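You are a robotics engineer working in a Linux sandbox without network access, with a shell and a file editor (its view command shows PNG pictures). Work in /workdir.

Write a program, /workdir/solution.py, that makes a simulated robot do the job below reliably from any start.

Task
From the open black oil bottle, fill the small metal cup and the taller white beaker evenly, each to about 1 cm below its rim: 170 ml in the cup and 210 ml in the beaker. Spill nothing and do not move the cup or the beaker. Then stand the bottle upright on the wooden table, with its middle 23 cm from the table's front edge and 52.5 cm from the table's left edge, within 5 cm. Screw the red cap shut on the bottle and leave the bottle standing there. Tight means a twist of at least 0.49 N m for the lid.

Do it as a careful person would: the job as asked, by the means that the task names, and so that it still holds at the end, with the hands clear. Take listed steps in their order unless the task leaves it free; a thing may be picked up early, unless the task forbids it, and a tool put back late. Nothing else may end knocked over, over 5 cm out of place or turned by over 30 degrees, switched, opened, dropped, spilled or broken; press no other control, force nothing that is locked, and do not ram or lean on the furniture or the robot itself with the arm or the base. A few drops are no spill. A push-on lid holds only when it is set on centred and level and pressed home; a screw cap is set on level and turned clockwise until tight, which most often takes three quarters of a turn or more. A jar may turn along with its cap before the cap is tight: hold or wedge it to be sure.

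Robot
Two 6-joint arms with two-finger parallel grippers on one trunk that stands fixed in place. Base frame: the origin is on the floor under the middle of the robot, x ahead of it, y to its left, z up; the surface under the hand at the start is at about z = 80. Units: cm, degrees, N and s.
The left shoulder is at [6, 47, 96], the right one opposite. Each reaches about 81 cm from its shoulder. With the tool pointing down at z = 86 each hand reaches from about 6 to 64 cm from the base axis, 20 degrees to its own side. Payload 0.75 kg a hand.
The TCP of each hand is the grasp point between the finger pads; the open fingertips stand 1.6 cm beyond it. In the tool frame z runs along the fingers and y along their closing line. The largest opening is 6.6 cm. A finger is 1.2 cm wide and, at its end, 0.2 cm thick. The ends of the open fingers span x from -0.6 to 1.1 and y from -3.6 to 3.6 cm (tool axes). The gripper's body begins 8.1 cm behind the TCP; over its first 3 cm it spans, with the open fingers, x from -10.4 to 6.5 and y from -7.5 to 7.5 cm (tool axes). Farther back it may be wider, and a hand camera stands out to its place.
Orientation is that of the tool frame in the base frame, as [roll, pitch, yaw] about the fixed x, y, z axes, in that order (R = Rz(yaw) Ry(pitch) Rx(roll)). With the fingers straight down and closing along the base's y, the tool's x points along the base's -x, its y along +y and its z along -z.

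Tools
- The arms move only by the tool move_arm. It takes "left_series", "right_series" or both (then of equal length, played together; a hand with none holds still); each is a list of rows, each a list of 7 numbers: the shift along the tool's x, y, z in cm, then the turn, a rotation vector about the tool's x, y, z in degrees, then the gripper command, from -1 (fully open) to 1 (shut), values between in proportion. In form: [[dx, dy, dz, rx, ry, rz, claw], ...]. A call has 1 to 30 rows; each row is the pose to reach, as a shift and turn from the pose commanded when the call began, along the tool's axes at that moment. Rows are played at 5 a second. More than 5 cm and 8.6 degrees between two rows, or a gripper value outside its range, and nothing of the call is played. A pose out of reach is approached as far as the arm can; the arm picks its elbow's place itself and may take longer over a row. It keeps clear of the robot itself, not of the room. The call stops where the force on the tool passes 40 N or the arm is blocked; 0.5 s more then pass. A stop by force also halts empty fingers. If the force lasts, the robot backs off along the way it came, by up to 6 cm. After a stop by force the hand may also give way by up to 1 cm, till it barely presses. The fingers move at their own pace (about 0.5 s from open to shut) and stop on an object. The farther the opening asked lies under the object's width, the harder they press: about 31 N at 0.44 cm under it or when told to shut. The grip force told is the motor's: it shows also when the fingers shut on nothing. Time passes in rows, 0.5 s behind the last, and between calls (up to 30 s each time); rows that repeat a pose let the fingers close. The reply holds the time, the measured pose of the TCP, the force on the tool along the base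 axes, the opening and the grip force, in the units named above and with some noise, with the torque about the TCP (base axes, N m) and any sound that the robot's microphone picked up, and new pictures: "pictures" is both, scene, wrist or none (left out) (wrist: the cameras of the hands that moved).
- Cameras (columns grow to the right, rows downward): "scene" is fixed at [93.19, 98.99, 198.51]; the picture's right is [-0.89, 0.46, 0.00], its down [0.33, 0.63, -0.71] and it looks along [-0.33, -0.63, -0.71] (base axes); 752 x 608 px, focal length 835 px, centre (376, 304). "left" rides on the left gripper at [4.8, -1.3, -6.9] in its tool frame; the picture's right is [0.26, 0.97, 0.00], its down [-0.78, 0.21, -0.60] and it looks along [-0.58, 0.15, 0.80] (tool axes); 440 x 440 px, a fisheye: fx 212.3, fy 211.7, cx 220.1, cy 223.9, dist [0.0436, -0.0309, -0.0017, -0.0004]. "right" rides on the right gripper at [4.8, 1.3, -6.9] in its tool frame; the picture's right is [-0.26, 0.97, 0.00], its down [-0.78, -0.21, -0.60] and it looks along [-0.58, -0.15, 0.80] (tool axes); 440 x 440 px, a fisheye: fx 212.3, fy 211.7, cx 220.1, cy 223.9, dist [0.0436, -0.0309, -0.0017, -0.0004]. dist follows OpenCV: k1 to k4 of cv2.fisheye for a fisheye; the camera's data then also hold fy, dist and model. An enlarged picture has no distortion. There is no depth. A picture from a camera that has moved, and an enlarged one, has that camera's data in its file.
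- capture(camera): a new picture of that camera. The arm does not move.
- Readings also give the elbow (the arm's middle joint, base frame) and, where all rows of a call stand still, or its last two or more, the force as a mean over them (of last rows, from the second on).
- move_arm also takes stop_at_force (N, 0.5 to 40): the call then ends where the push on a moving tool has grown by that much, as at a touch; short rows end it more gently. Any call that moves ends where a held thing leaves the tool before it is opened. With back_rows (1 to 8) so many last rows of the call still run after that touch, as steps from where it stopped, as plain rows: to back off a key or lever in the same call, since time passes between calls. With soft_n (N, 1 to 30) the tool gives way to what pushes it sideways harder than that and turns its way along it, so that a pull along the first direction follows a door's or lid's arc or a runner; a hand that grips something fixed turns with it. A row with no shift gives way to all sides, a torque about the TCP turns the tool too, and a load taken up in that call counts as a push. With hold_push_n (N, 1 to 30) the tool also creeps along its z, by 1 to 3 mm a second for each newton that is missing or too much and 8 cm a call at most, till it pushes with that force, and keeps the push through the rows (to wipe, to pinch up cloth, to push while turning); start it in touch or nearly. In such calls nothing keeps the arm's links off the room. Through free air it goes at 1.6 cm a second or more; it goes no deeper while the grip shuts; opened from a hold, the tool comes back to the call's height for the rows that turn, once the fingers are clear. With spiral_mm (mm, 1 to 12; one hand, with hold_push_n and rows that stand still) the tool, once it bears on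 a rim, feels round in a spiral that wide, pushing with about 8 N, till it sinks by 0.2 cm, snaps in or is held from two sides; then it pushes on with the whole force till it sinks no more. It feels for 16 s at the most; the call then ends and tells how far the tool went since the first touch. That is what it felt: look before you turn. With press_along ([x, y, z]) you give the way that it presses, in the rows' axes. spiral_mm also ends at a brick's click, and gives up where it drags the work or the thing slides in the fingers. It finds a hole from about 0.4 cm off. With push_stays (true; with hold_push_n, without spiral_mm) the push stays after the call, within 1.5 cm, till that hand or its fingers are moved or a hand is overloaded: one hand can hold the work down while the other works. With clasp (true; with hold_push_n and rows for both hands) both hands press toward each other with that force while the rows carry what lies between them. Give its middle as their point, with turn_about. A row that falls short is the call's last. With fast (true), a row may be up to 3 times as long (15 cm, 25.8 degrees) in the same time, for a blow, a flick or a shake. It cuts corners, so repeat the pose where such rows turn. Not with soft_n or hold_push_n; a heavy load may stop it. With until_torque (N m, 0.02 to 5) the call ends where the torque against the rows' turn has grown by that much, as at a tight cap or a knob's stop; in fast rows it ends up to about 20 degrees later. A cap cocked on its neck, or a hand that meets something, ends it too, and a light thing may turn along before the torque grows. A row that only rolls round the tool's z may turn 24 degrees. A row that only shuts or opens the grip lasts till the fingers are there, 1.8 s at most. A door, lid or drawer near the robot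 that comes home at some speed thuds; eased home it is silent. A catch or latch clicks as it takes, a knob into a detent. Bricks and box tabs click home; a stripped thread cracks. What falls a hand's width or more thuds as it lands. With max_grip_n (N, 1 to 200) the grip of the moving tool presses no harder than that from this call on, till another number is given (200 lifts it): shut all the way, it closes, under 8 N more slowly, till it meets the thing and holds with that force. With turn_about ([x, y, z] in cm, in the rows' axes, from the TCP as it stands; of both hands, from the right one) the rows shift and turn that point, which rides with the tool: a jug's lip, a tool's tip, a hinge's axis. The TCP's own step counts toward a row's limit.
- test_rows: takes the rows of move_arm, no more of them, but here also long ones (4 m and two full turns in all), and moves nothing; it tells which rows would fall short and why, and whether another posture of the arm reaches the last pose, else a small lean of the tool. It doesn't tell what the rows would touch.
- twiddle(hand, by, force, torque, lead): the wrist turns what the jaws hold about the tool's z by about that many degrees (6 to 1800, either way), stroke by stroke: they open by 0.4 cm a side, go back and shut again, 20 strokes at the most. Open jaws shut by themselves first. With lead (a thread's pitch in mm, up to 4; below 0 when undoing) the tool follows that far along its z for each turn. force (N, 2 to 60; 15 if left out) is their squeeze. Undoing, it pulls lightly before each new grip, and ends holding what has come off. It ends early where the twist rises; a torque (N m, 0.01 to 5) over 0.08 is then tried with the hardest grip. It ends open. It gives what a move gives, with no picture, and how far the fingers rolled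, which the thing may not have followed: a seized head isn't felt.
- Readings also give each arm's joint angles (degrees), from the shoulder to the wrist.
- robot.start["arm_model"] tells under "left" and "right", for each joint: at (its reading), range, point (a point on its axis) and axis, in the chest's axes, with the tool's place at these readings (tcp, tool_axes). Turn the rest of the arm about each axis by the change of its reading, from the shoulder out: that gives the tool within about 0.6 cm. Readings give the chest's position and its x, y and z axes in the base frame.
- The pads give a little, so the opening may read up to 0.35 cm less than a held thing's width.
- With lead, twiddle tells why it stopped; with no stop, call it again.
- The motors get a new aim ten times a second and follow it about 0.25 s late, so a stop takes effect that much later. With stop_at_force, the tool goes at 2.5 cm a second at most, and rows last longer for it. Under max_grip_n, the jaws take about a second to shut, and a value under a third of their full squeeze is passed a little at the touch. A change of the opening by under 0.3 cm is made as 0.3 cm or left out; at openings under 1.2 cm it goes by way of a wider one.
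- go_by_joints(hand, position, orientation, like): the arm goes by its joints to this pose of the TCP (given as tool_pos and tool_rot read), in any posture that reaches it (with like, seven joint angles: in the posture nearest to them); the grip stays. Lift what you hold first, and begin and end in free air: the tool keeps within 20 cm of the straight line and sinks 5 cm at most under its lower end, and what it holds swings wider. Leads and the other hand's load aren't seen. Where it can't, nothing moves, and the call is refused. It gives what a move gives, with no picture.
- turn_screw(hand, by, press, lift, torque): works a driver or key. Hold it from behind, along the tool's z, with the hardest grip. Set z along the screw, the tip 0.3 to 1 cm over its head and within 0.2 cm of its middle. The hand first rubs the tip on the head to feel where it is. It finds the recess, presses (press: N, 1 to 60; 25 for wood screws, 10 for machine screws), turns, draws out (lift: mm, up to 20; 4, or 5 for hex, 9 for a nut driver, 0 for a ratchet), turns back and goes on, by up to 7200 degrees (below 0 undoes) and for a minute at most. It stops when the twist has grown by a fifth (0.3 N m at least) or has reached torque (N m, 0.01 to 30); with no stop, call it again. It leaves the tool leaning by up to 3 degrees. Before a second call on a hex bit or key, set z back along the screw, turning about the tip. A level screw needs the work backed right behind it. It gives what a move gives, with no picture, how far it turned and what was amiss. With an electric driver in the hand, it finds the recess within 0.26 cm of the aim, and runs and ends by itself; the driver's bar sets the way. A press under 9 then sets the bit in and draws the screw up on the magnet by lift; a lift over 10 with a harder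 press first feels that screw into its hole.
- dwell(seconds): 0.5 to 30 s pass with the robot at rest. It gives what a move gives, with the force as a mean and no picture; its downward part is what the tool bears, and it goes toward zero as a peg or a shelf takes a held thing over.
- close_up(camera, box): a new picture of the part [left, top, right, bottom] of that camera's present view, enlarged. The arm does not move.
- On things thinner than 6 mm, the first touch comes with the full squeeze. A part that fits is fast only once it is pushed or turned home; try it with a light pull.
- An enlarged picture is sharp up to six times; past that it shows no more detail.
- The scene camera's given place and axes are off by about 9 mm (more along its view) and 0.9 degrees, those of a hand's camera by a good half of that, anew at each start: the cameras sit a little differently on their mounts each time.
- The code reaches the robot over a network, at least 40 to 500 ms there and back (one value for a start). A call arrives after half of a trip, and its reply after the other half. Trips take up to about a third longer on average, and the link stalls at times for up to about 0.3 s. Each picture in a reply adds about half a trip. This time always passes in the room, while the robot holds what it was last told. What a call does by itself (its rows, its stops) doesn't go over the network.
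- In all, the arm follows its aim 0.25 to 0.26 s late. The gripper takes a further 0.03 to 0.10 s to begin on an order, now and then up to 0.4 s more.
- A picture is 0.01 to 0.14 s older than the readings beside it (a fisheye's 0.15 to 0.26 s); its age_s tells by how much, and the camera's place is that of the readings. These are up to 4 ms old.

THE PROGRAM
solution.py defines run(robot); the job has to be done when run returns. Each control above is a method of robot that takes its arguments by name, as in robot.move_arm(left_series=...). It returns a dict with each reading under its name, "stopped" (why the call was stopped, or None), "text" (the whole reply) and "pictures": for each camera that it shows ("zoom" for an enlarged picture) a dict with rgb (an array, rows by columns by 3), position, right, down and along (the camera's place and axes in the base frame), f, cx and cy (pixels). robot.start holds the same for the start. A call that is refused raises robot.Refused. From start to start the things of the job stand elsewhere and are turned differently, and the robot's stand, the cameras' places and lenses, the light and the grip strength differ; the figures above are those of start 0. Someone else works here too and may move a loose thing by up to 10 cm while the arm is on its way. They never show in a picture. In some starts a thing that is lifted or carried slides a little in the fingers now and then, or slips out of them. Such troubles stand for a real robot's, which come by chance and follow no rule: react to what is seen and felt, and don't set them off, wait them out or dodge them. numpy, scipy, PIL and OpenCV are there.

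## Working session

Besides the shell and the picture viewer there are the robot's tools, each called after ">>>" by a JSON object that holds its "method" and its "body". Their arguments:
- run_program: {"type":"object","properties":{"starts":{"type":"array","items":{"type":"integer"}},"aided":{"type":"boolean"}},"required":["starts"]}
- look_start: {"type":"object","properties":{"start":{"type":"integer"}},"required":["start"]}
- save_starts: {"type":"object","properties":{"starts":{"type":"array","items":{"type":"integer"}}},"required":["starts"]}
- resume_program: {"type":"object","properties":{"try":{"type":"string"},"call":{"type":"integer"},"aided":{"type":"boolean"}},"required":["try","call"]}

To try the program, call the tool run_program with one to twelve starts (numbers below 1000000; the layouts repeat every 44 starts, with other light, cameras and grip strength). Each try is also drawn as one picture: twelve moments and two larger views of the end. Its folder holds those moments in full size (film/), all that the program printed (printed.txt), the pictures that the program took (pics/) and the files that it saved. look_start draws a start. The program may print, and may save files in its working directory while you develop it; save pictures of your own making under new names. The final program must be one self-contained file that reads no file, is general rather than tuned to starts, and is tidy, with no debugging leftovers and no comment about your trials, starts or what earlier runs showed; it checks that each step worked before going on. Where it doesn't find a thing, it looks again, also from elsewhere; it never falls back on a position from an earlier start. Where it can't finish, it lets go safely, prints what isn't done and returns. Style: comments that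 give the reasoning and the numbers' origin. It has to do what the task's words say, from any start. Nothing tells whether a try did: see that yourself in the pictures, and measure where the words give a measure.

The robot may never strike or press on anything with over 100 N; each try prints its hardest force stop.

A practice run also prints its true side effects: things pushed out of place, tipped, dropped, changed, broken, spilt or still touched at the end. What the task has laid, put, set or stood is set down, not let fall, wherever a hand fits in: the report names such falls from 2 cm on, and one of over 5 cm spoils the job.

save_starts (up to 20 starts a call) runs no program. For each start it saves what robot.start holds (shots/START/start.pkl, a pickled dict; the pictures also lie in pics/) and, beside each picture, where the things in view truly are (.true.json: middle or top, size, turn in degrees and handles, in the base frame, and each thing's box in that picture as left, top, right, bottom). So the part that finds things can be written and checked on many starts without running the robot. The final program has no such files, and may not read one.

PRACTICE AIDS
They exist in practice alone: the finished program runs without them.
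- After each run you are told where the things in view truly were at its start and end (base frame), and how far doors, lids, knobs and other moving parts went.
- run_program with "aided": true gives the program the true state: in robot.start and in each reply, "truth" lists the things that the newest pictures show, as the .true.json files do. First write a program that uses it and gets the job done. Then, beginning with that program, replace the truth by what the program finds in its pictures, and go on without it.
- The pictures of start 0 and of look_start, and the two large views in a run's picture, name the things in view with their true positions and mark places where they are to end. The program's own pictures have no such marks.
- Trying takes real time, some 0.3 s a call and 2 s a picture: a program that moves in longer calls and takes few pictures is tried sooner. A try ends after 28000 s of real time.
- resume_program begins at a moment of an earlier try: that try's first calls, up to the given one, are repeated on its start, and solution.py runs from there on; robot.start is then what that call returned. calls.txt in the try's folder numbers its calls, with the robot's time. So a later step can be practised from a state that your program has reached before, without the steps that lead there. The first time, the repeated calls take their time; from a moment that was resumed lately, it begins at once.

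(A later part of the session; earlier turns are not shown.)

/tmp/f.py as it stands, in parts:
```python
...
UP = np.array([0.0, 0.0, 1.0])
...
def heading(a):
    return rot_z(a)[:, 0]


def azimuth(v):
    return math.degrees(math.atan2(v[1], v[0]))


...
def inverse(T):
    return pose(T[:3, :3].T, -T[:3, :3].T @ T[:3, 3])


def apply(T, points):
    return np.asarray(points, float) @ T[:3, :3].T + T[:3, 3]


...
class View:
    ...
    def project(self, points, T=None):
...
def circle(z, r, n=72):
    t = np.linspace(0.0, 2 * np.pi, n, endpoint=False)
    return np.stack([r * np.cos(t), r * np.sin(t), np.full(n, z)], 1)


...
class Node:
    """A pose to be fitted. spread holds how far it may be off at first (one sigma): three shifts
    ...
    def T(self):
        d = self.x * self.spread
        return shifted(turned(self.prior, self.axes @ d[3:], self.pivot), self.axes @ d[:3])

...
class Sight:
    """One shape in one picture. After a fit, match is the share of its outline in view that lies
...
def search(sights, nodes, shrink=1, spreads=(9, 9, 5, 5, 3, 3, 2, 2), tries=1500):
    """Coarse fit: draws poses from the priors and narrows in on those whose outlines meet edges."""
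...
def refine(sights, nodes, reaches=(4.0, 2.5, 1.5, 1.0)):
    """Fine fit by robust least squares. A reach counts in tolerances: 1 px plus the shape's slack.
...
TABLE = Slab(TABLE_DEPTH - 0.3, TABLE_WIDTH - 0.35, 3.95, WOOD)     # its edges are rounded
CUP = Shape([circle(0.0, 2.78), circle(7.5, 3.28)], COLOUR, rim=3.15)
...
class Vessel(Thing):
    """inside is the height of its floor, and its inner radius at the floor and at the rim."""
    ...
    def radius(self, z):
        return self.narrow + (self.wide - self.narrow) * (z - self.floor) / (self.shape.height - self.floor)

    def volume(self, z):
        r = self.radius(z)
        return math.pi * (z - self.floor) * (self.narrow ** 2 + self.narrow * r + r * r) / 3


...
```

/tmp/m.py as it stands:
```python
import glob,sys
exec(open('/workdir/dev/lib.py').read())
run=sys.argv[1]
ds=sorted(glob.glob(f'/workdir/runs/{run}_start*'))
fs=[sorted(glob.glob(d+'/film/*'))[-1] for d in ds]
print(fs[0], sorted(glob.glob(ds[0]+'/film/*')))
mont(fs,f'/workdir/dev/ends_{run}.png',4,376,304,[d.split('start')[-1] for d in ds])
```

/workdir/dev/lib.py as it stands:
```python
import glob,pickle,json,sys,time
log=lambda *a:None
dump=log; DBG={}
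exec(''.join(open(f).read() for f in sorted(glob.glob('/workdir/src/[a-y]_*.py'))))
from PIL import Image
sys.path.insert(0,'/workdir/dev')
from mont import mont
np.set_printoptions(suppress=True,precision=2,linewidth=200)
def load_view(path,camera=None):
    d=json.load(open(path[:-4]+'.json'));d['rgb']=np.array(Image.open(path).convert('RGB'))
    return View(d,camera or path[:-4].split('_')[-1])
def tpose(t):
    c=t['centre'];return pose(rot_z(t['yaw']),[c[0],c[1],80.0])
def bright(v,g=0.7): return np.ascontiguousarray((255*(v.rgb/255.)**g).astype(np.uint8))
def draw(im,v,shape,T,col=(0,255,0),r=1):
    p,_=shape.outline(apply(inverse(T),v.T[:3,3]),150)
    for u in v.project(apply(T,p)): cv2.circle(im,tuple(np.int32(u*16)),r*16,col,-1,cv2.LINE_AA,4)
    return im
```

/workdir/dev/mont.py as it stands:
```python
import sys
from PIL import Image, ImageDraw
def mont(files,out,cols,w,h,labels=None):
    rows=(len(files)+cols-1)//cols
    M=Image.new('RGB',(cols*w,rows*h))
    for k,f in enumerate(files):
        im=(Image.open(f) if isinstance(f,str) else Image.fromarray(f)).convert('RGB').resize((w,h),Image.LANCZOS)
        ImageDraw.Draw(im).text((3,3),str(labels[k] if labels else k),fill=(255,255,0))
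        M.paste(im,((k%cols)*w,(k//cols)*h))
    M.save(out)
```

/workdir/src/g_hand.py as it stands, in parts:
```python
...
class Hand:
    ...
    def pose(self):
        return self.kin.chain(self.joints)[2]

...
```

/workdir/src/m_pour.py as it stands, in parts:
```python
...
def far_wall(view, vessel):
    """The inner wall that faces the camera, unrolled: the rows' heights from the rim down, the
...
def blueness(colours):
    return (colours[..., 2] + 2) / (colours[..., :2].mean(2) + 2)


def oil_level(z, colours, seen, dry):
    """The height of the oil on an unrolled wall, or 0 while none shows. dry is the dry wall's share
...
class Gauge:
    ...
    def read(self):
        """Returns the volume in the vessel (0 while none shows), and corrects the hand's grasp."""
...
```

```bash
cd /workdir && cat > dev/truth_063.txt <<'E'
236196 71.6 -10.3 53.5 -12.3 2.5 42.7 2.3
761958 45.2 0.5 37.2 -19.2 12.5 42.9 13.2
390263 68.6 -6.3 54.9 -18.8 7.5 42.8 7.6
864105 56.5 -18.0 41.3 -18.3 7.5 43.0 8.1
655940 73.4 -12.5 65.3 -24.7 -2.5 43.5 -3.0
494084 51.9 -6.8 32.5 -20.2 7.5 42.8 7.8
79258 57.9 4.9 45.0 -21.2 7.5 43.2 7.6
984701 58.9 -27.1 38.4 -23.7 7.5 47.8 8.0 55
139653 62.8 -11.1 33.5 -7.9 7.5 43.2 7.7
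315728 56.5 3.0 51.7 -8.3 22.5 46.3 19.8 55
41780 62.8 -20.5 33.6 -19.2 12.5 48.3 12.4 55
E
cat > dev/truth_059.txt <<'E'
254258 61.9 -15.0 29.6 -13.2 7.5 43.3 7.4
816288 52.8 -16.8 30.0 -23.2 2.5 43.2 1.9
836789 62.8 -11.1 33.5 -7.9 7.5 43.0 8.1
38654 52.9 0.4 32.8 -5.7 12.5 44.5 13.5
623918 52.2 -20.7 40.6 -20.9 2.5 43.1 2.9
377736 55.9 -15.9 43.6 -41.5 7.5 43.1 6.9
170123 57.3 -25.5 39.3 -21.7 12.5 42.4 12.7
244342 45.2 0.5 37.2 -19.2 12.5 43.0 13.0
762140 53.7 -11.5 29.4 -2.8 12.5 42.9 12.6
551897 48.5 -6.8 39.5 -28.5 7.5 43.3 7.4
E
(python3 dev/levels.py 059 > /tmp/l59.txt 2>&1 &  python3 dev/levels.py 063; wait); echo; cat /tmp/l59.txt; python3 /tmp/m.py 063 >/dev/null; cmp solution.py final_v3.py && cmp solution.py runs/063_start41780/solution.py && echo same
```

```text
236196 cup: 0.80 cm under rim, 171 ml (fit 0.96); beaker: 1.31 cm under rim, 208 ml (fit 0.98); bottle 0.4 cm off
761958 cup: 1.01 cm under rim, 165 ml (fit 0.94); beaker: 1.16 cm under rim, 213 ml (fit 0.95); bottle 0.7 cm off
390263 cup: 0.98 cm under rim, 166 ml (fit 0.95); beaker: 1.22 cm under rim, 211 ml (fit 0.97); bottle 0.2 cm off
864105 cup: 0.98 cm under rim, 166 ml (fit 0.96); beaker: 0.95 cm under rim, 220 ml (fit 0.93); bottle 0.6 cm off
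655940 cup: 7.50 cm under rim, -3 ml (fit 0.62); beaker: 1.22 cm under rim, 211 ml (fit 0.87); bottle 0.7 cm off
494084 cup: 0.86 cm under rim, 170 ml (fit 0.93); beaker: 1.07 cm under rim, 216 ml (fit 0.90); bottle 0.4 cm off
79258 cup: 0.83 cm under rim, 171 ml (fit 0.96); beaker: 1.25 cm under rim, 210 ml (fit 0.92); bottle 0.2 cm off
984701 cup: 0.92 cm under rim, 168 ml (fit 0.89); beaker: 1.07 cm under rim, 216 ml (fit 0.90); bottle 0.5 cm off
139653 cup: 1.01 cm under rim, 165 ml (fit 0.90); beaker: 1.19 cm under rim, 212 ml (fit 0.93); bottle 0.3 cm off
315728 cup: 0.98 cm under rim, 166 ml (fit 0.96); beaker: 1.19 cm under rim, 212 ml (fit 0.85); bottle 3.2 cm off
41780 cup: 0.92 cm under rim, 168 ml (fit 0.98); beaker: 1.07 cm under rim, 216 ml (fit 0.82); bottle 0.3 cm off

254258 cup: 1.04 cm under rim, 164 ml (fit 0.84); beaker: 1.31 cm under rim, 208 ml (fit 0.95); bottle 0.3 cm off
816288 cup: 0.92 cm under rim, 168 ml (fit 0.99); beaker: 1.22 cm under rim, 211 ml (fit 0.97); bottle 0.6 cm off
836789 cup: 1.10 cm under rim, 162 ml (fit 0.84); beaker: 1.19 cm under rim, 212 ml (fit 0.94); bottle 0.6 cm off
38654 cup: 1.34 cm under rim, 155 ml (fit 0.98); beaker: 1.37 cm under rim, 206 ml (fit 0.98); bottle 1.8 cm off
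623918 cup: 0.86 cm under rim, 170 ml (fit 0.91); beaker: 1.25 cm under rim, 210 ml (fit 0.92); bottle 0.4 cm off
377736 cup: 0.86 cm under rim, 170 ml (fit 0.92); beaker: 1.19 cm under rim, 212 ml (fit 0.93); bottle 0.6 cm off
170123 cup: 0.86 cm under rim, 170 ml (fit 0.93); beaker: 1.16 cm under rim, 213 ml (fit 0.95); bottle 0.6 cm off
244342 cup: 1.01 cm under rim, 165 ml (fit 0.96); beaker: 1.19 cm under rim, 212 ml (fit 0.87); bottle 0.5 cm off
762140 cup: 0.98 cm under rim, 166 ml (fit 0.83); beaker: 1.13 cm under rim, 214 ml (fit 0.82); bottle 0.1 cm off
551897 cup: 0.89 cm under rim, 169 ml (fit 0.94); beaker: 9.00 cm under rim, -8 ml (fit 0.40 hand cam); bottle 0.3 cm off
same
```

View /workdir/dev/levels_063.png

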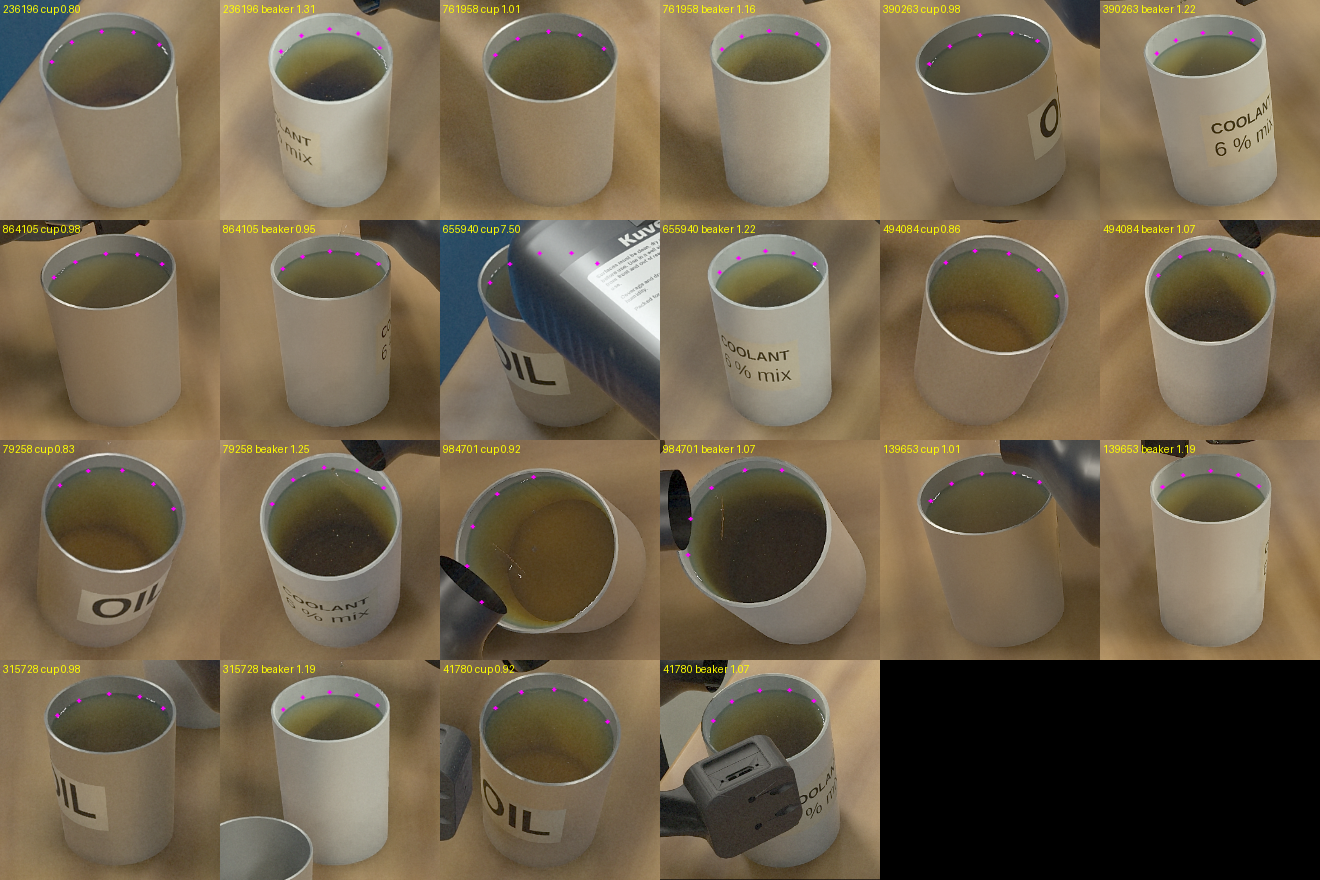

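```bash
cd /workdir && cat > /tmp/z.py <<'E'
import glob,os
exec(open('/workdir/dev/lib.py').read())
fs=[];labs=[]
for d in ('063_start655940','059_start551897','059_start38654'):
    d='/workdir/runs/'+d
    calls=[l.split()[-1] for l in open(d+'/calls.txt')]
    zooms=sorted(glob.glob(d+'/pics/*_zoom.png'),key=lambda p:int(os.path.basename(p).split('_')[0]))
    idx=[i for i,c in enumerate(calls) if c=='close_up']
    for i,z in zip(idx,zooms):
        if calls[i-1]=='dwell': fs.append(z); labs.append(f'{d.split("start")[1]} call {i+1}'); print(z,i+1)
mont(fs,'/workdir/dev/settled.png',3,500,404,labs)
E
python3 /tmp/z.py
```

```text
/workdir/runs/063_start655940/pics/137_zoom.png 120
/workdir/runs/063_start655940/pics/202_zoom.png 180
/workdir/runs/059_start551897/pics/159_zoom.png 140
/workdir/runs/059_start551897/pics/180_zoom.png 159
/workdir/runs/059_start551897/pics/246_zoom.png 221
/workdir/runs/059_start38654/pics/156_zoom.png 139
/workdir/runs/059_start38654/pics/233_zoom.png 211
```

View /workdir/dev/settled.png

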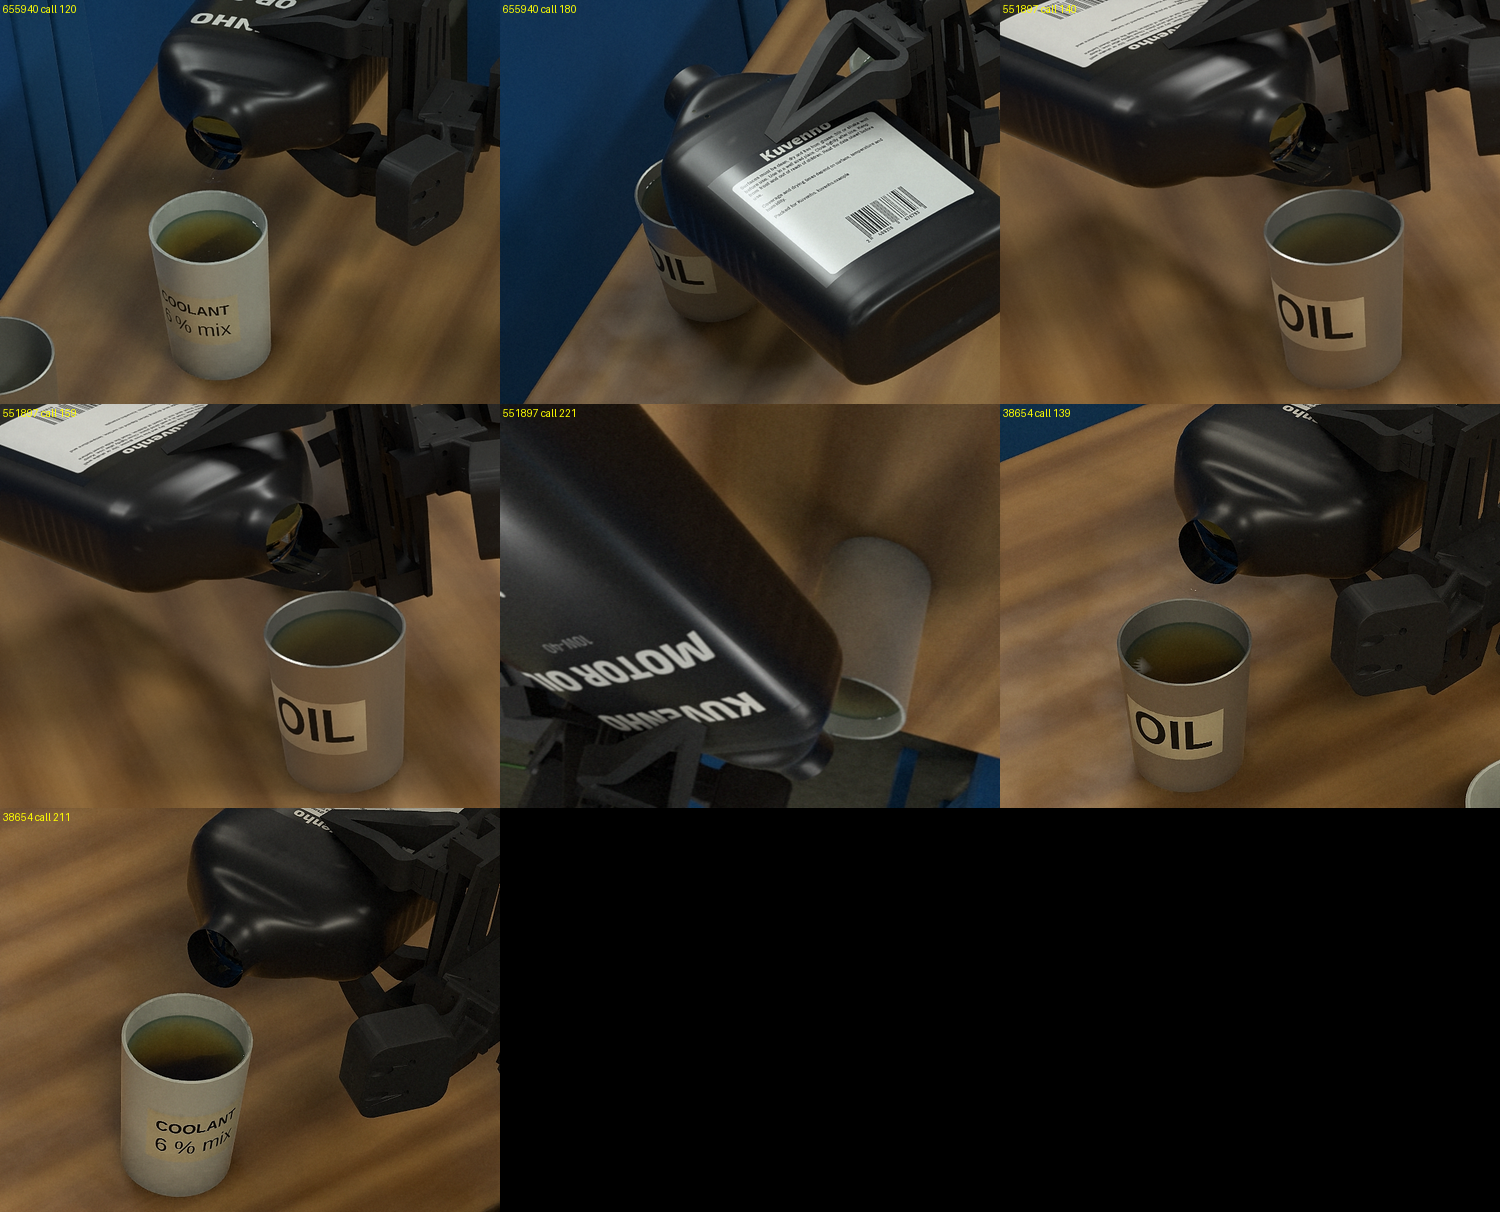

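View /workdir/dev/ends_063.png

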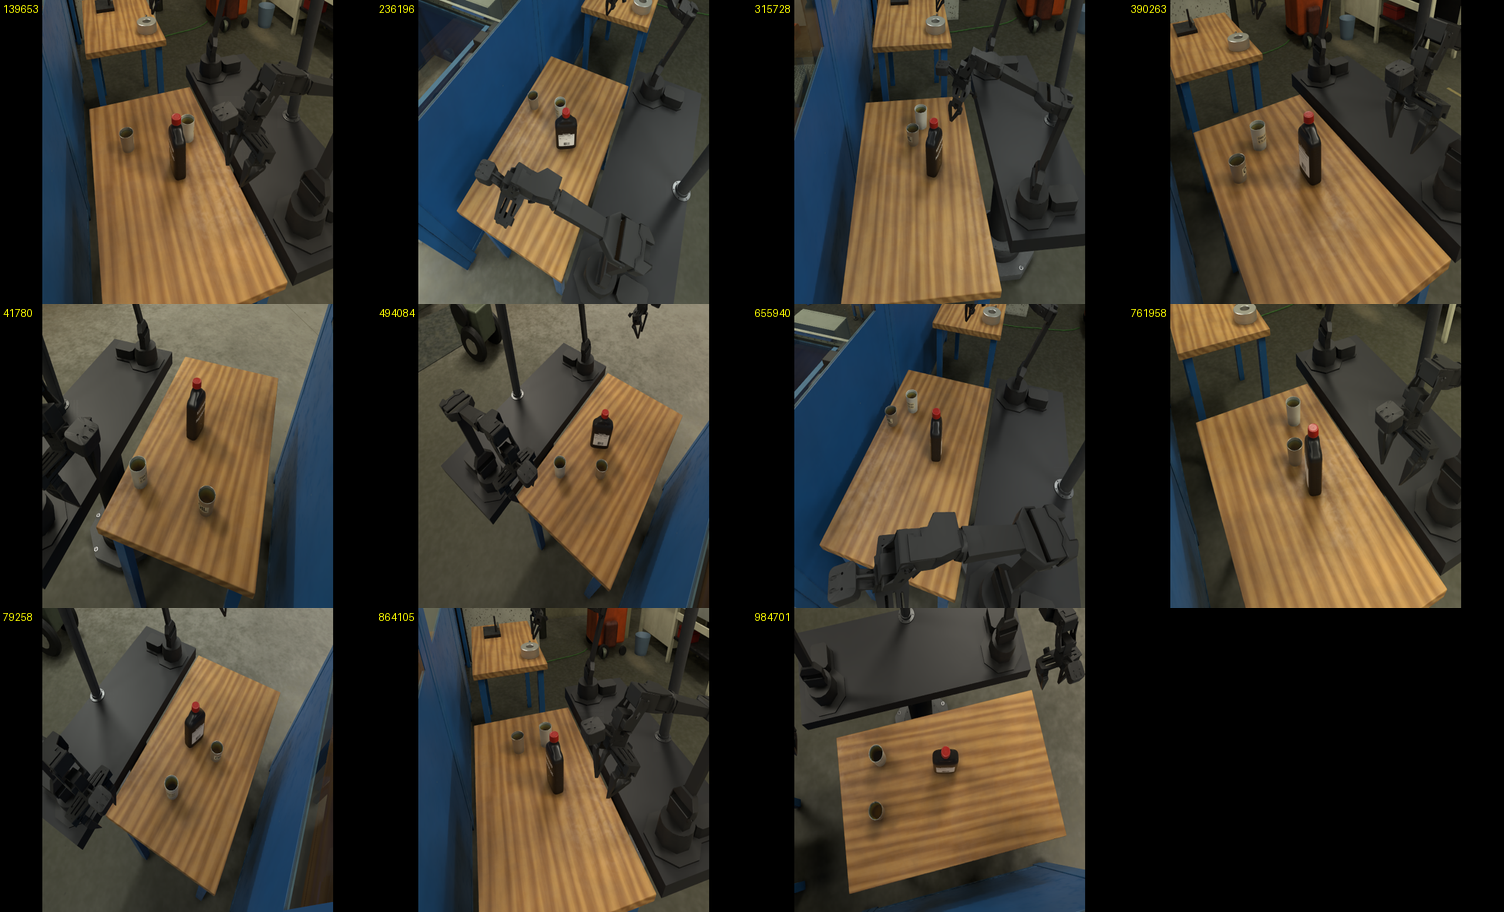

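```bash
cd /workdir && cat > /tmp/z2.py <<'E'
import glob,os,re
exec(open('/workdir/dev/lib.py').read())
num=lambda p:int(os.path.basename(p).split('_')[0])
ims=[];labs=[]
for name,place,ty,want,kind in (('063_start655940',(73.4,-12.5),-2.5,(172,174,176,177,178,180),0),('059_start38654',(52.9,0.4),12.5,(134,136,139),0)):
    d='/workdir/runs/'+name
    L=[l.split() for l in open(d+'/calls.txt')]; calls=[l[-1] for l in L]
    zooms=sorted(glob.glob(d+'/pics/*_zoom.png'),key=num); idx=[i for i,c in enumerate(calls) if c=='close_up']
    v=Vessel('cup',CUP,170.,(0.15,2.67,3.15)); v.T=pose(None,[*place,80.])
    whole=load_view(sorted(glob.glob(d+'/pics/*_scene.png'),key=num)[-1])
    cam=Node(whole.given,(.55,.55,1.4,.6,.6,.6),axes=whole.given[:3,:3])
    ss=[Sight(whole,cam,TABLE,Node(pose(None,[50,ty,80])),0.1,300),Sight(whole,cam,v.shape,Node(v.T),0.05,60)]
    search(ss,[cam],1,(17,17,9,9,5,5,3,3,2,2)); refine(ss,[cam]); C=cam.T
    for i,z in zip(idx,zooms):
        if not want[0]-6<=i+1<=want[-1]: continue
        view=load_view(z,'scene'); view.T=C@inverse(whole.given)@view.given
        cam=Node(view.T,(0,0,0,.12,.12,.12)); s=Sight(view,cam,v.shape,Node(v.T),0.03)
        search([s],[cam],2,(9,9,5,5,3,3,2),1500); refine([s],[cam])
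        zz,c,seen=far_wall(view,v)
        if '655940' in name: seen[:,int(seen.shape[1]*0.0):]&=(c.mean(2)[:10].mean(0)>0)[None]
        l=oil_level(zz,c,seen,np.median(blueness(c)[:10][seen[:10]]))
        print(name,i+1,L[i][1],f'fit {s.match:.2f} depth {7.5-l:.2f} V {v.volume(l):.0f}')
        uv=view.project(apply(v.T,circle(7.0,3.3,16))); mid=(uv.min(0)+uv.max(0))/2; h=np.ptp(uv,axis=0).max()*0.58
        M=np.array([[190/h,0,190-mid[0]*190/h],[0,190/h,150-mid[1]*190/h]])
        im=cv2.warpAffine(bright(view,0.6),M,(380,300),flags=cv2.INTER_CUBIC)
        far=azimuth(v.top-view.T[:3,3])
        for dep,col in((0,(0,255,255)),(1,(255,0,255))):
            H=7.5-dep
            for a in range(-75,76,15):
                u=view.project(v.place+H*UP+v.radius(H)*heading(far+a)); u=M@[*u,1]
                cv2.circle(im,tuple(np.int32(u*16)),20,col,-1,cv2.LINE_AA,4)
        ims.append(im); labs.append(f'{name[9:]} call {i+1} t={L[i][1]}')
keep=[k for k,l in enumerate(labs) if '655940' in l][-4:]+[k for k,l in enumerate(labs) if '38654' in l][-4:]
mont([ims[k] for k in keep],'/workdir/dev/settled2.png',4,380,300,[labs[k] for k in keep])
E
python3 /tmp/z2.py; grep -n "Vessel(" src/*.py
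```

```text
063_start655940 167 222.1 fit 0.62 depth 7.50 V -3
063_start655940 169 224.1 fit 0.64 depth 7.50 V -3
063_start655940 171 226.0 fit 0.65 depth 7.50 V -3
063_start655940 173 228.0 fit 0.62 depth 7.50 V -3
063_start655940 175 229.9 fit 0.62 depth 7.50 V -3
063_start655940 177 231.9 fit 0.59 depth 7.50 V -3
063_start655940 180 237.5 fit 0.64 depth 7.50 V -3
059_start38654 128 169.3 fit 0.96 depth 3.08 V 106
059_start38654 130 171.0 fit 0.96 depth 2.75 V 115
059_start38654 132 172.7 fit 0.96 depth 2.33 V 127
059_start38654 134 174.5 fit 0.96 depth 1.97 V 137
059_start38654 136 176.2 fit 0.95 depth 1.61 V 147
059_start38654 139 181.7 fit 0.98 depth 1.34 V 155
src/h_find.py:121:class Vessel(Thing):
src/i_scene.py:9:        self.cup = Vessel("cup", CUP, 170.0, (0.15, 2.67, 3.15))
src/i_scene.py:10:        self.beaker = Vessel("beaker", BEAKER, 210.0, (0.3, 2.85, 3.19))
```

View /workdir/dev/settled2.png

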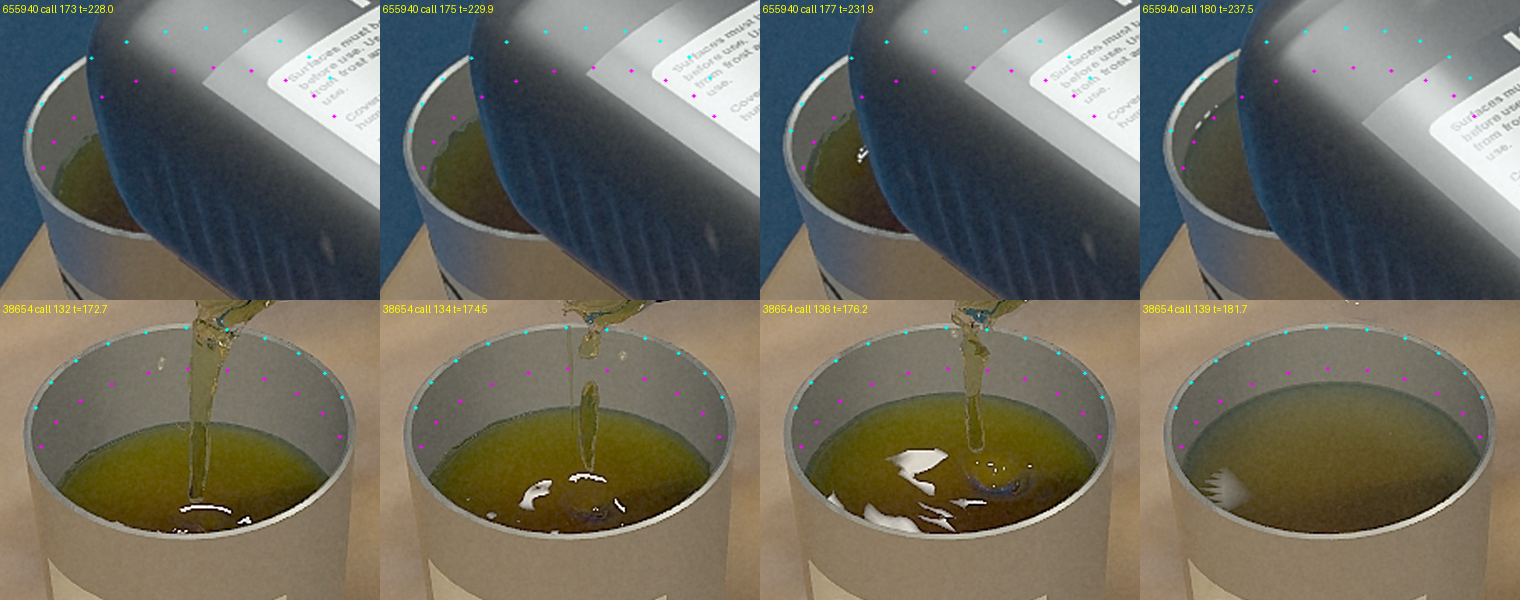

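```bash
cd /workdir && sed -n 1,175p src/i_scene.py | grep -v DBG; sed -n 121,150p src/h_find.py; sed -n 123,148p src/l_work.py; cat dev/lib.py | head -40; ls runs/059_start38654/pics | head -30 | tr '\n' ' '
```

```text
class Scene:
    """What is known of the table and its things. Its frame is the base frame as the scene camera
    sees it, which is a centimetre or two off; the arms are calibrated to that same frame."""

    def __init__(self, rig):
        self.rig = rig
        self.camera = self.table = None
        self.bottle = Thing("bottle", BOTTLE, looks_black, BOTTLE_BOXES, BOTTLE_BALLS, FULL_WEIGHT)
        self.cup = Vessel("cup", CUP, 170.0, (0.15, 2.67, 3.15))
        self.beaker = Vessel("beaker", BEAKER, 210.0, (0.3, 2.85, 3.19))
        self.cap = Thing("cap", CAP, looks_red, balls=CAP_BALLS)
        self.things = [self.bottle, self.cup, self.beaker, self.cap]
        # Up to this tilt nothing runs out. The oil comes at about 86 degrees, so there is room for
        # a bottle that is 200 ml fuller.
        self.dry_tilt = 80.0
        self.cap_tried = False          # whether the cap may be on the bottle

    @property
    def neck(self):
        """The point on the table under the neck of the standing bottle, or None if it doesn't stand."""
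        hand = self.rig.right
        if hand.held and hand.touching:     # the right hand steadies it
            return np.append(apply(hand.pose @ hand.grasp, NECK_TOP * UP)[:2], TABLE_Z)
        return self.bottle.place if self.bottle in self.standing() else None

    @property
    def capped(self):
        return self.cap in self.standing() and self.cap.place[2] > TABLE_Z + 10.0

    @property
    def goal(self):
        """23 cm from the table's front edge and 52.5 cm from its left one."""
        return self.table[:3, 3] + [23.0 - TABLE_DEPTH / 2, TABLE_WIDTH / 2 - 52.5, 0.0]

    def standing(self):
        """The things whose place is known and that no hand holds."""
        return [t for t in self.things if t.T is not None and all(h.held is not t for h in self.rig.hands)]

    def hide_arms(self, view, but=None, loads=True):
        for hand in self.rig.hands:
            if hand.held and loads:
                hide_shape(view, hand.held.shape, hand.pose @ hand.grasp, 3)
            balls = body_balls(hand.kin, hand.joints, hand.opening)
            if hand.side == view.camera:
                hide_fingers(view, hand.pose, hand.opening)
                balls = balls[:7]
            if but is not None:         # only what is nearer than this point can hide it
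                eye = view.T[:3, 3]
                balls = balls[np.linalg.norm(balls[:, :3] - eye, axis=1) < np.linalg.norm(but - eye) + 4]
            hide_balls(view, balls, 0.3 if hand.fixes else 2.0)

    def hide_things(self, view, behind, T):
        """Hides the things that stand between the camera and the thing behind, at pose T."""
        eye = view.T[:3, 3]
        for thing in self.standing():
            nearer = np.linalg.norm((thing.place - eye)[:2]) < np.linalg.norm((T[:3, 3] - eye)[:2])
            if thing is not behind and nearer and gap(thing.T, T)[0] > 3.5:
                hide_shape(view, thing.shape, thing.T)

    def view(self, hand=None):
        """A new picture from the scene camera or a hand's, with the arms marked as hidden."""
        view = self.rig.look(hand.side if hand else "scene")
        if hand:
            view.T = hand.pose @ hand.mount
        elif self.camera is not None:
            view.T = self.camera
        self.hide_arms(view)
        return view

    def find_table(self):
        """Fits the table and the scene camera's pose to the table's edges."""
        view = self.view()
        rough = rough_table(view)
        if rough is None:
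            return False
        # The camera is off by 0.9 cm, more along its view, and 0.9 degrees; the table stands square.
        camera = Node(view.given, (0.55, 0.55, 1.4, 0.55, 0.55, 0.55), axes=view.given[:3, :3])
        table = Node(rough, (2, 2, 0, 0, 0, 0.3))
        sight = Sight(view, camera, TABLE, table, 0.1, 300)
        search([sight], [camera, table])
        refine([sight], [camera, table])
        if sight.match < 0.7 or sight.shown < 0.4:
            return False
        self.camera, self.table = camera.T, table.T
        return True

    def fit(self, view, thing, T, shift=0.6, turn=6.0):
        """Fits a standing thing near T to a picture. Returns its pose and the sight."""
        node = thing.standing(T, shift, turn)
        sight = Sight(view, Node(view.T), thing.shape, node, 0.05 if thing.round else 0.12)
        ppcm = view.f[0] / np.linalg.norm(T[:3, 3] - view.T[:3, 3])
        search([sight], [node], max(1, round(ppcm / 8)), (5, 5, 3, 3, 2), 500)
        refine([sight], [node])
        return node.T, sight

    def close_view(self, view, thing, T, margin=0.25):
        near = self.rig.zoom(view, thing.corners(T), margin)
        self.hide_arms(near, apply(T, thing.shape.middle))
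        self.hide_things(near, thing, T)
        return near

    def is_there(self, view, thing):
        """Whether a picture shows the thing where it was last seen; None if too little is in view."""
        view = view.copy()
        self.hide_things(view, thing, thing.T)
        node = thing.standing(thing.T, 0.15, 1.0)
        sight = Sight(view, Node(view.T), thing.shape, node, 0.05 if thing.round else 0.12)
        refine([sight], [node], (1.5, 1.0, 1.0))
        if sight.shown < 0.4:
            return None
        return sight.match > 0.55 - thing.leeway and gap(node.T, thing.T)[0] < 0.5

    def fit_fallen_cap(self, view, T):
        """Like fit, for a cap that may rest on either end or on its side; it sets the cap's shape.
        These can have the same outline, but not the same rim round the end that faces the camera."""
        cap, fits = self.cap, []
        for cap.shape, yaw in [(CAP, 0)] + [(LYING_CAP, yaw) for yaw in range(0, 180, 30)]:
            F, sight = self.fit(view, cap, pose(rot_z(yaw), T[:3, 3]), 1.0, 12.0)
            mouth, top = (apply(F, cap.shape.rings[i]) for i in (0, -1))
            top_shows = (top - mouth).mean(0) @ (view.T[:3, 3] - top.mean(0)) > 0
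            end = top if top_shows else mouth
            radii = [0.9, 1.15, 1.4, 1.8, 1.87]     # three on its face and two on its rim
            rings = view.project(end.mean(0) + np.multiply.outer(radii, unit(end - end.mean(0))))
            along = unit(np.roll(rings[-1], 1, 0) - np.roll(rings[-1], -1, 0))
            rim = edge_score(view, COLOUR, rings[-1], along[:, ::-1] * [1, -1], 2, 3)
            # An open end has under 0.72 of its rim's red, a closed one over 0.97.
            red, seen = sample(view.pixels, rings)[..., 0], view.usable(rings).all(0)
            is_open = seen.any() and np.median(red[:3, seen]) < 0.85 * np.median(red[3:, seen])
            fits.append((sight.match + rim, F, sight, is_open == top_shows))
        _, T, sight, reverse = max(fits, key=lambda fit: fit[0])
        cap.shape = FLIPPED_CAP if reverse and sight.shape is CAP else sight.shape
        if reverse:
            T = turned(T, 180.0 * UP, apply(T, cap.shape.middle))
        return T, sight

    def find(self, view, thing):
        """Seeks a thing anywhere on the table and confirms it in an enlarged picture."""
        free = view.copy()
        for other in self.standing():
            if other is not thing:
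                hide_shape(free, other.shape, other.T, 1)
        fallen = thing is self.cap and thing.fallen
        if fallen:
            thing.shape = CAP
        places = candidates(free, thing, self.table)
        if thing is self.cap and self.neck is not None and (self.cap_tried or fallen):
            if red_area(view, self.neck + NECK_TOP * UP) > 2.5:
                places.insert(0, (1.0, pose(None, self.neck + SEATED * UP)))
        for score, T in places:
            if score < 0.6 or any(o is not thing and gap(o.T, T)[0] < 4.0 for o in self.standing()):
                continue
            near = self.close_view(view, thing, T)
            T, sight = self.fit_fallen_cap(near, T) if fallen else self.fit(near, thing, T)
            if sight.match < 0.6 or sight.shown < 0.5:
                continue
            if thing in (self.cup, self.beaker):    # they look alike but for 1.5 cm of height
                twin = self.cup if thing is self.beaker else self.beaker
                if self.fit(near, twin, T, 1.2)[1].match > sight.match:
                    continue
            thing.T, thing.gone = T, False
            return True
        return False

    def update(self, view=None):
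        """Checks that the standing things are where they were, and seeks those that aren't.
        Returns the things that are no longer where they were."""
        view = view or self.view()
        doubted = {t: t.T for t in self.standing() if self.is_there(view, t) is False}
        for thing in doubted:
            thing.T = None
        for thing in self.things:
            if thing.T is None and not self.find(view, thing) and thing in doubted:
                thing.missed.append(doubted[thing])
class Vessel(Thing):
    """inside is the height of its floor, and its inner radius at the floor and at the rim."""

    def __init__(self, name, shape, asked, inside):
        super().__init__(name, shape, looks_grey)
        self.floor, self.narrow, self.wide = inside
        # The job names a rounded volume and a level; by these measures they differ by 8 ml at most.
        self.wanted = (asked + self.volume(shape.height - 1.0)) / 2
        self.filled = 0.0               # ml
        self.dry = {}                   # its inner colour while empty, by camera
        self.blind = []                 # (camera, way of the pour) where its level could not be read

    def trust(self, camera, way):
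        """Halves with each pour from about this way at which that camera lost the level."""
        return 0.5 ** sum(camera == c and abs(wrap(way - w)) < 20.0 for c, w in self.blind)

    def radius(self, z):
        return self.narrow + (self.wide - self.narrow) * (z - self.floor) / (self.shape.height - self.floor)

    def volume(self, z):
        r = self.radius(z)
        return math.pi * (z - self.floor) * (self.narrow ** 2 + self.narrow * r + r * r) / 3


def candidates(view, thing, table):
    """Poses on the table where outline and colour speak for the thing, best first, with scores."""
    colours = (cv2.GaussianBlur(view.pixels, (0, 0), 1.0) + 3) / (wood_colour(view, table) + 3)
    likeness = np.where(view.hidden, 0.3, thing.looks(colours)).astype(np.float32)
    shape, found, step = thing.shape, [], 0.6
    tile = grid(np.arange(-7.2, 7.3, step), np.arange(-7.2, 7.3, step), 0.0).reshape(-1, 1, 3)
def survey(scene):
    """Finds the table and the things, and calibrates the arms."""
    rig = scene.rig
    for hand in rig.hands:
        hand.synchronise((0.0, 4.0, 8.0))
        any(scene.fit_mount(hand) for _ in range(3))
    if not scene.find_table():      # the arms may hide it: draw them up and back
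        for hand in rig.hands:
            hand.jump(np.array([0.0, -35.0, 100.0, 0.0, 90.0, 0.0]))
        if not scene.find_table():
            raise Unfinished("the table is not to be seen")
    scene.update()
    for hand in rig.hands:
        spots = (scene.goal + [0, y, 0] for y in (0.0, -15.0, 15.0))
        if not scene.fix(hand) and not any(attempt(look_at, scene, hand, spot) for spot in spots):
            raise Unfinished(f"the {hand.side} hand's camera doesn't make out the table")


def sight(scene, hand, thing):
    """Where a standing thing is by the hand's own camera, which is what counts for that hand."""
    scene.fix(hand)
    view = scene.view(hand)
    if thing.round:
        view = scene.close_view(view, thing, thing.T, 0.6)
    else:
        scene.hide_things(view, thing, thing.T)
import glob,pickle,json,sys,time
log=lambda *a:None
dump=log; DBG={}
exec(''.join(open(f).read() for f in sorted(glob.glob('/workdir/src/[a-y]_*.py'))))
from PIL import Image
sys.path.insert(0,'/workdir/dev')
from mont import mont
np.set_printoptions(suppress=True,precision=2,linewidth=200)
def load_view(path,camera=None):
    d=json.load(open(path[:-4]+'.json'));d['rgb']=np.array(Image.open(path).convert('RGB'))
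    return View(d,camera or path[:-4].split('_')[-1])
def tpose(t):
    c=t['centre'];return pose(rot_z(t['yaw']),[c[0],c[1],80.0])
def bright(v,g=0.7): return np.ascontiguousarray((255*(v.rgb/255.)**g).astype(np.uint8))
def draw(im,v,shape,T,col=(0,255,0),r=1):
    p,_=shape.outline(apply(inverse(T),v.T[:3,3]),150)
    for u in v.project(apply(T,p)): cv2.circle(im,tuple(np.int32(u*16)),r*16,col,-1,cv2.LINE_AA,4)
    return im
000_left.json 000_left.png 000_right.json 000_right.png 000_scene.json 000_scene.png 002_right.json 002_right.png 004_left.json 004_left.png 005_scene.json 005_scene.png 006_scene.json 006_scene.png 007_zoom.json 007_zoom.png 008_zoom.json 008_zoom.png 009_zoom.json 009_zoom.png 010_zoom.json 010_zoom.png 011_zoom.json 011_zoom.png 012_zoom.json 012_zoom.png 013_right.json 013_right.png 015_left.json 015_left.png 
```

View /workdir/runs/059_start38654/film.png

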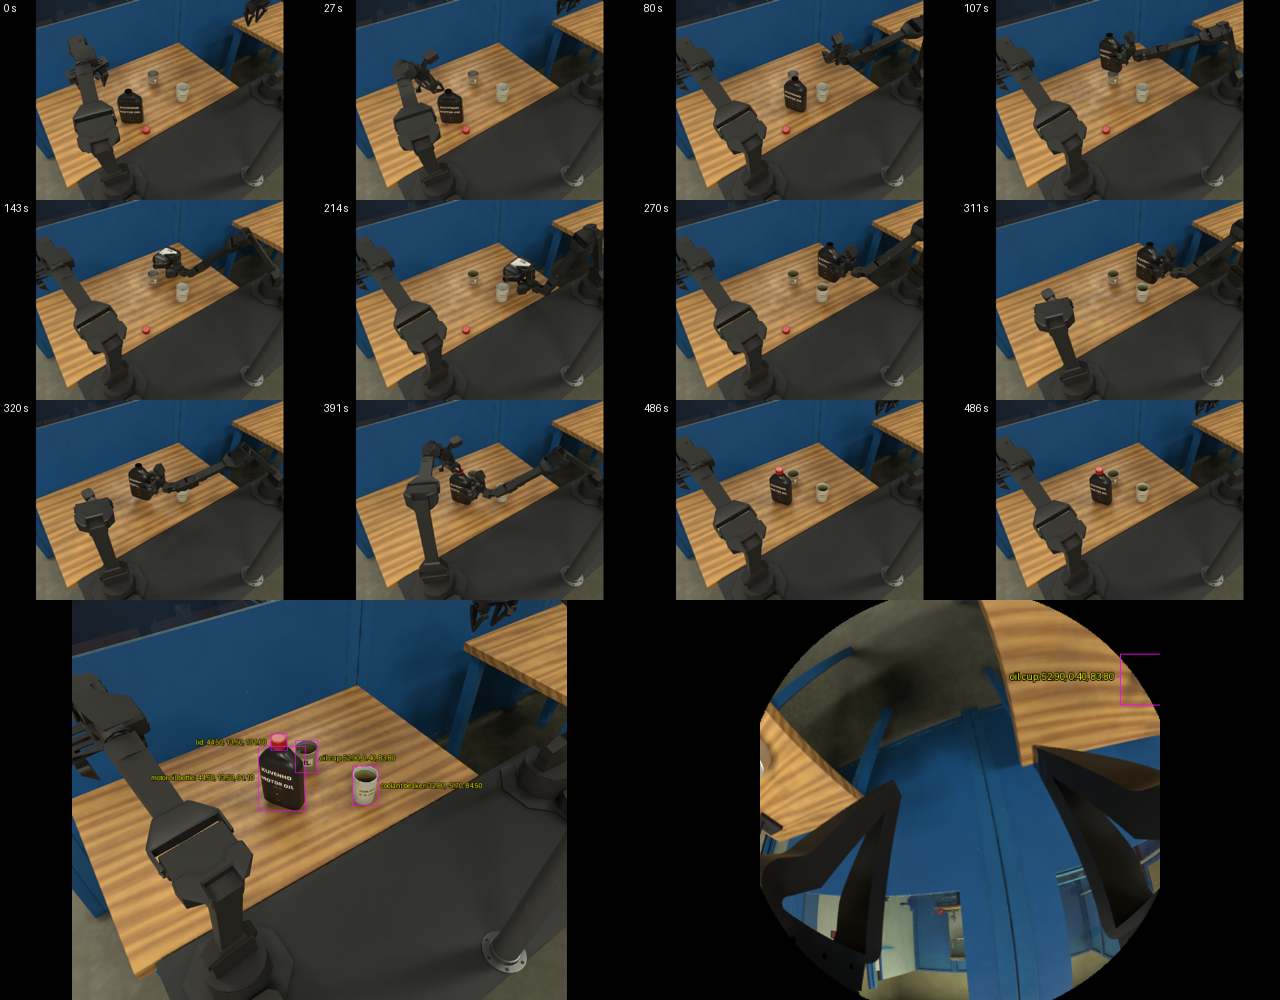

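```bash
cd /workdir && cmp solution.py final_v3.py && echo same && python3 -m py_compile solution.py && wc -l solution.py && grep -nE "open\(|pickle|truth|imread|imwrite|np\.save|np\.load|start [0-9]|TODO|debug" solution.py | head; ls runs | tail -15
```

```text
same
2664 solution.py
059_start836789
060_start454105
061_start454105
062_start454105
063_start139653
063_start236196
063_start315728
063_start390263
063_start41780
063_start494084
063_start655940
063_start761958
063_start79258
063_start864105
063_start984701
```

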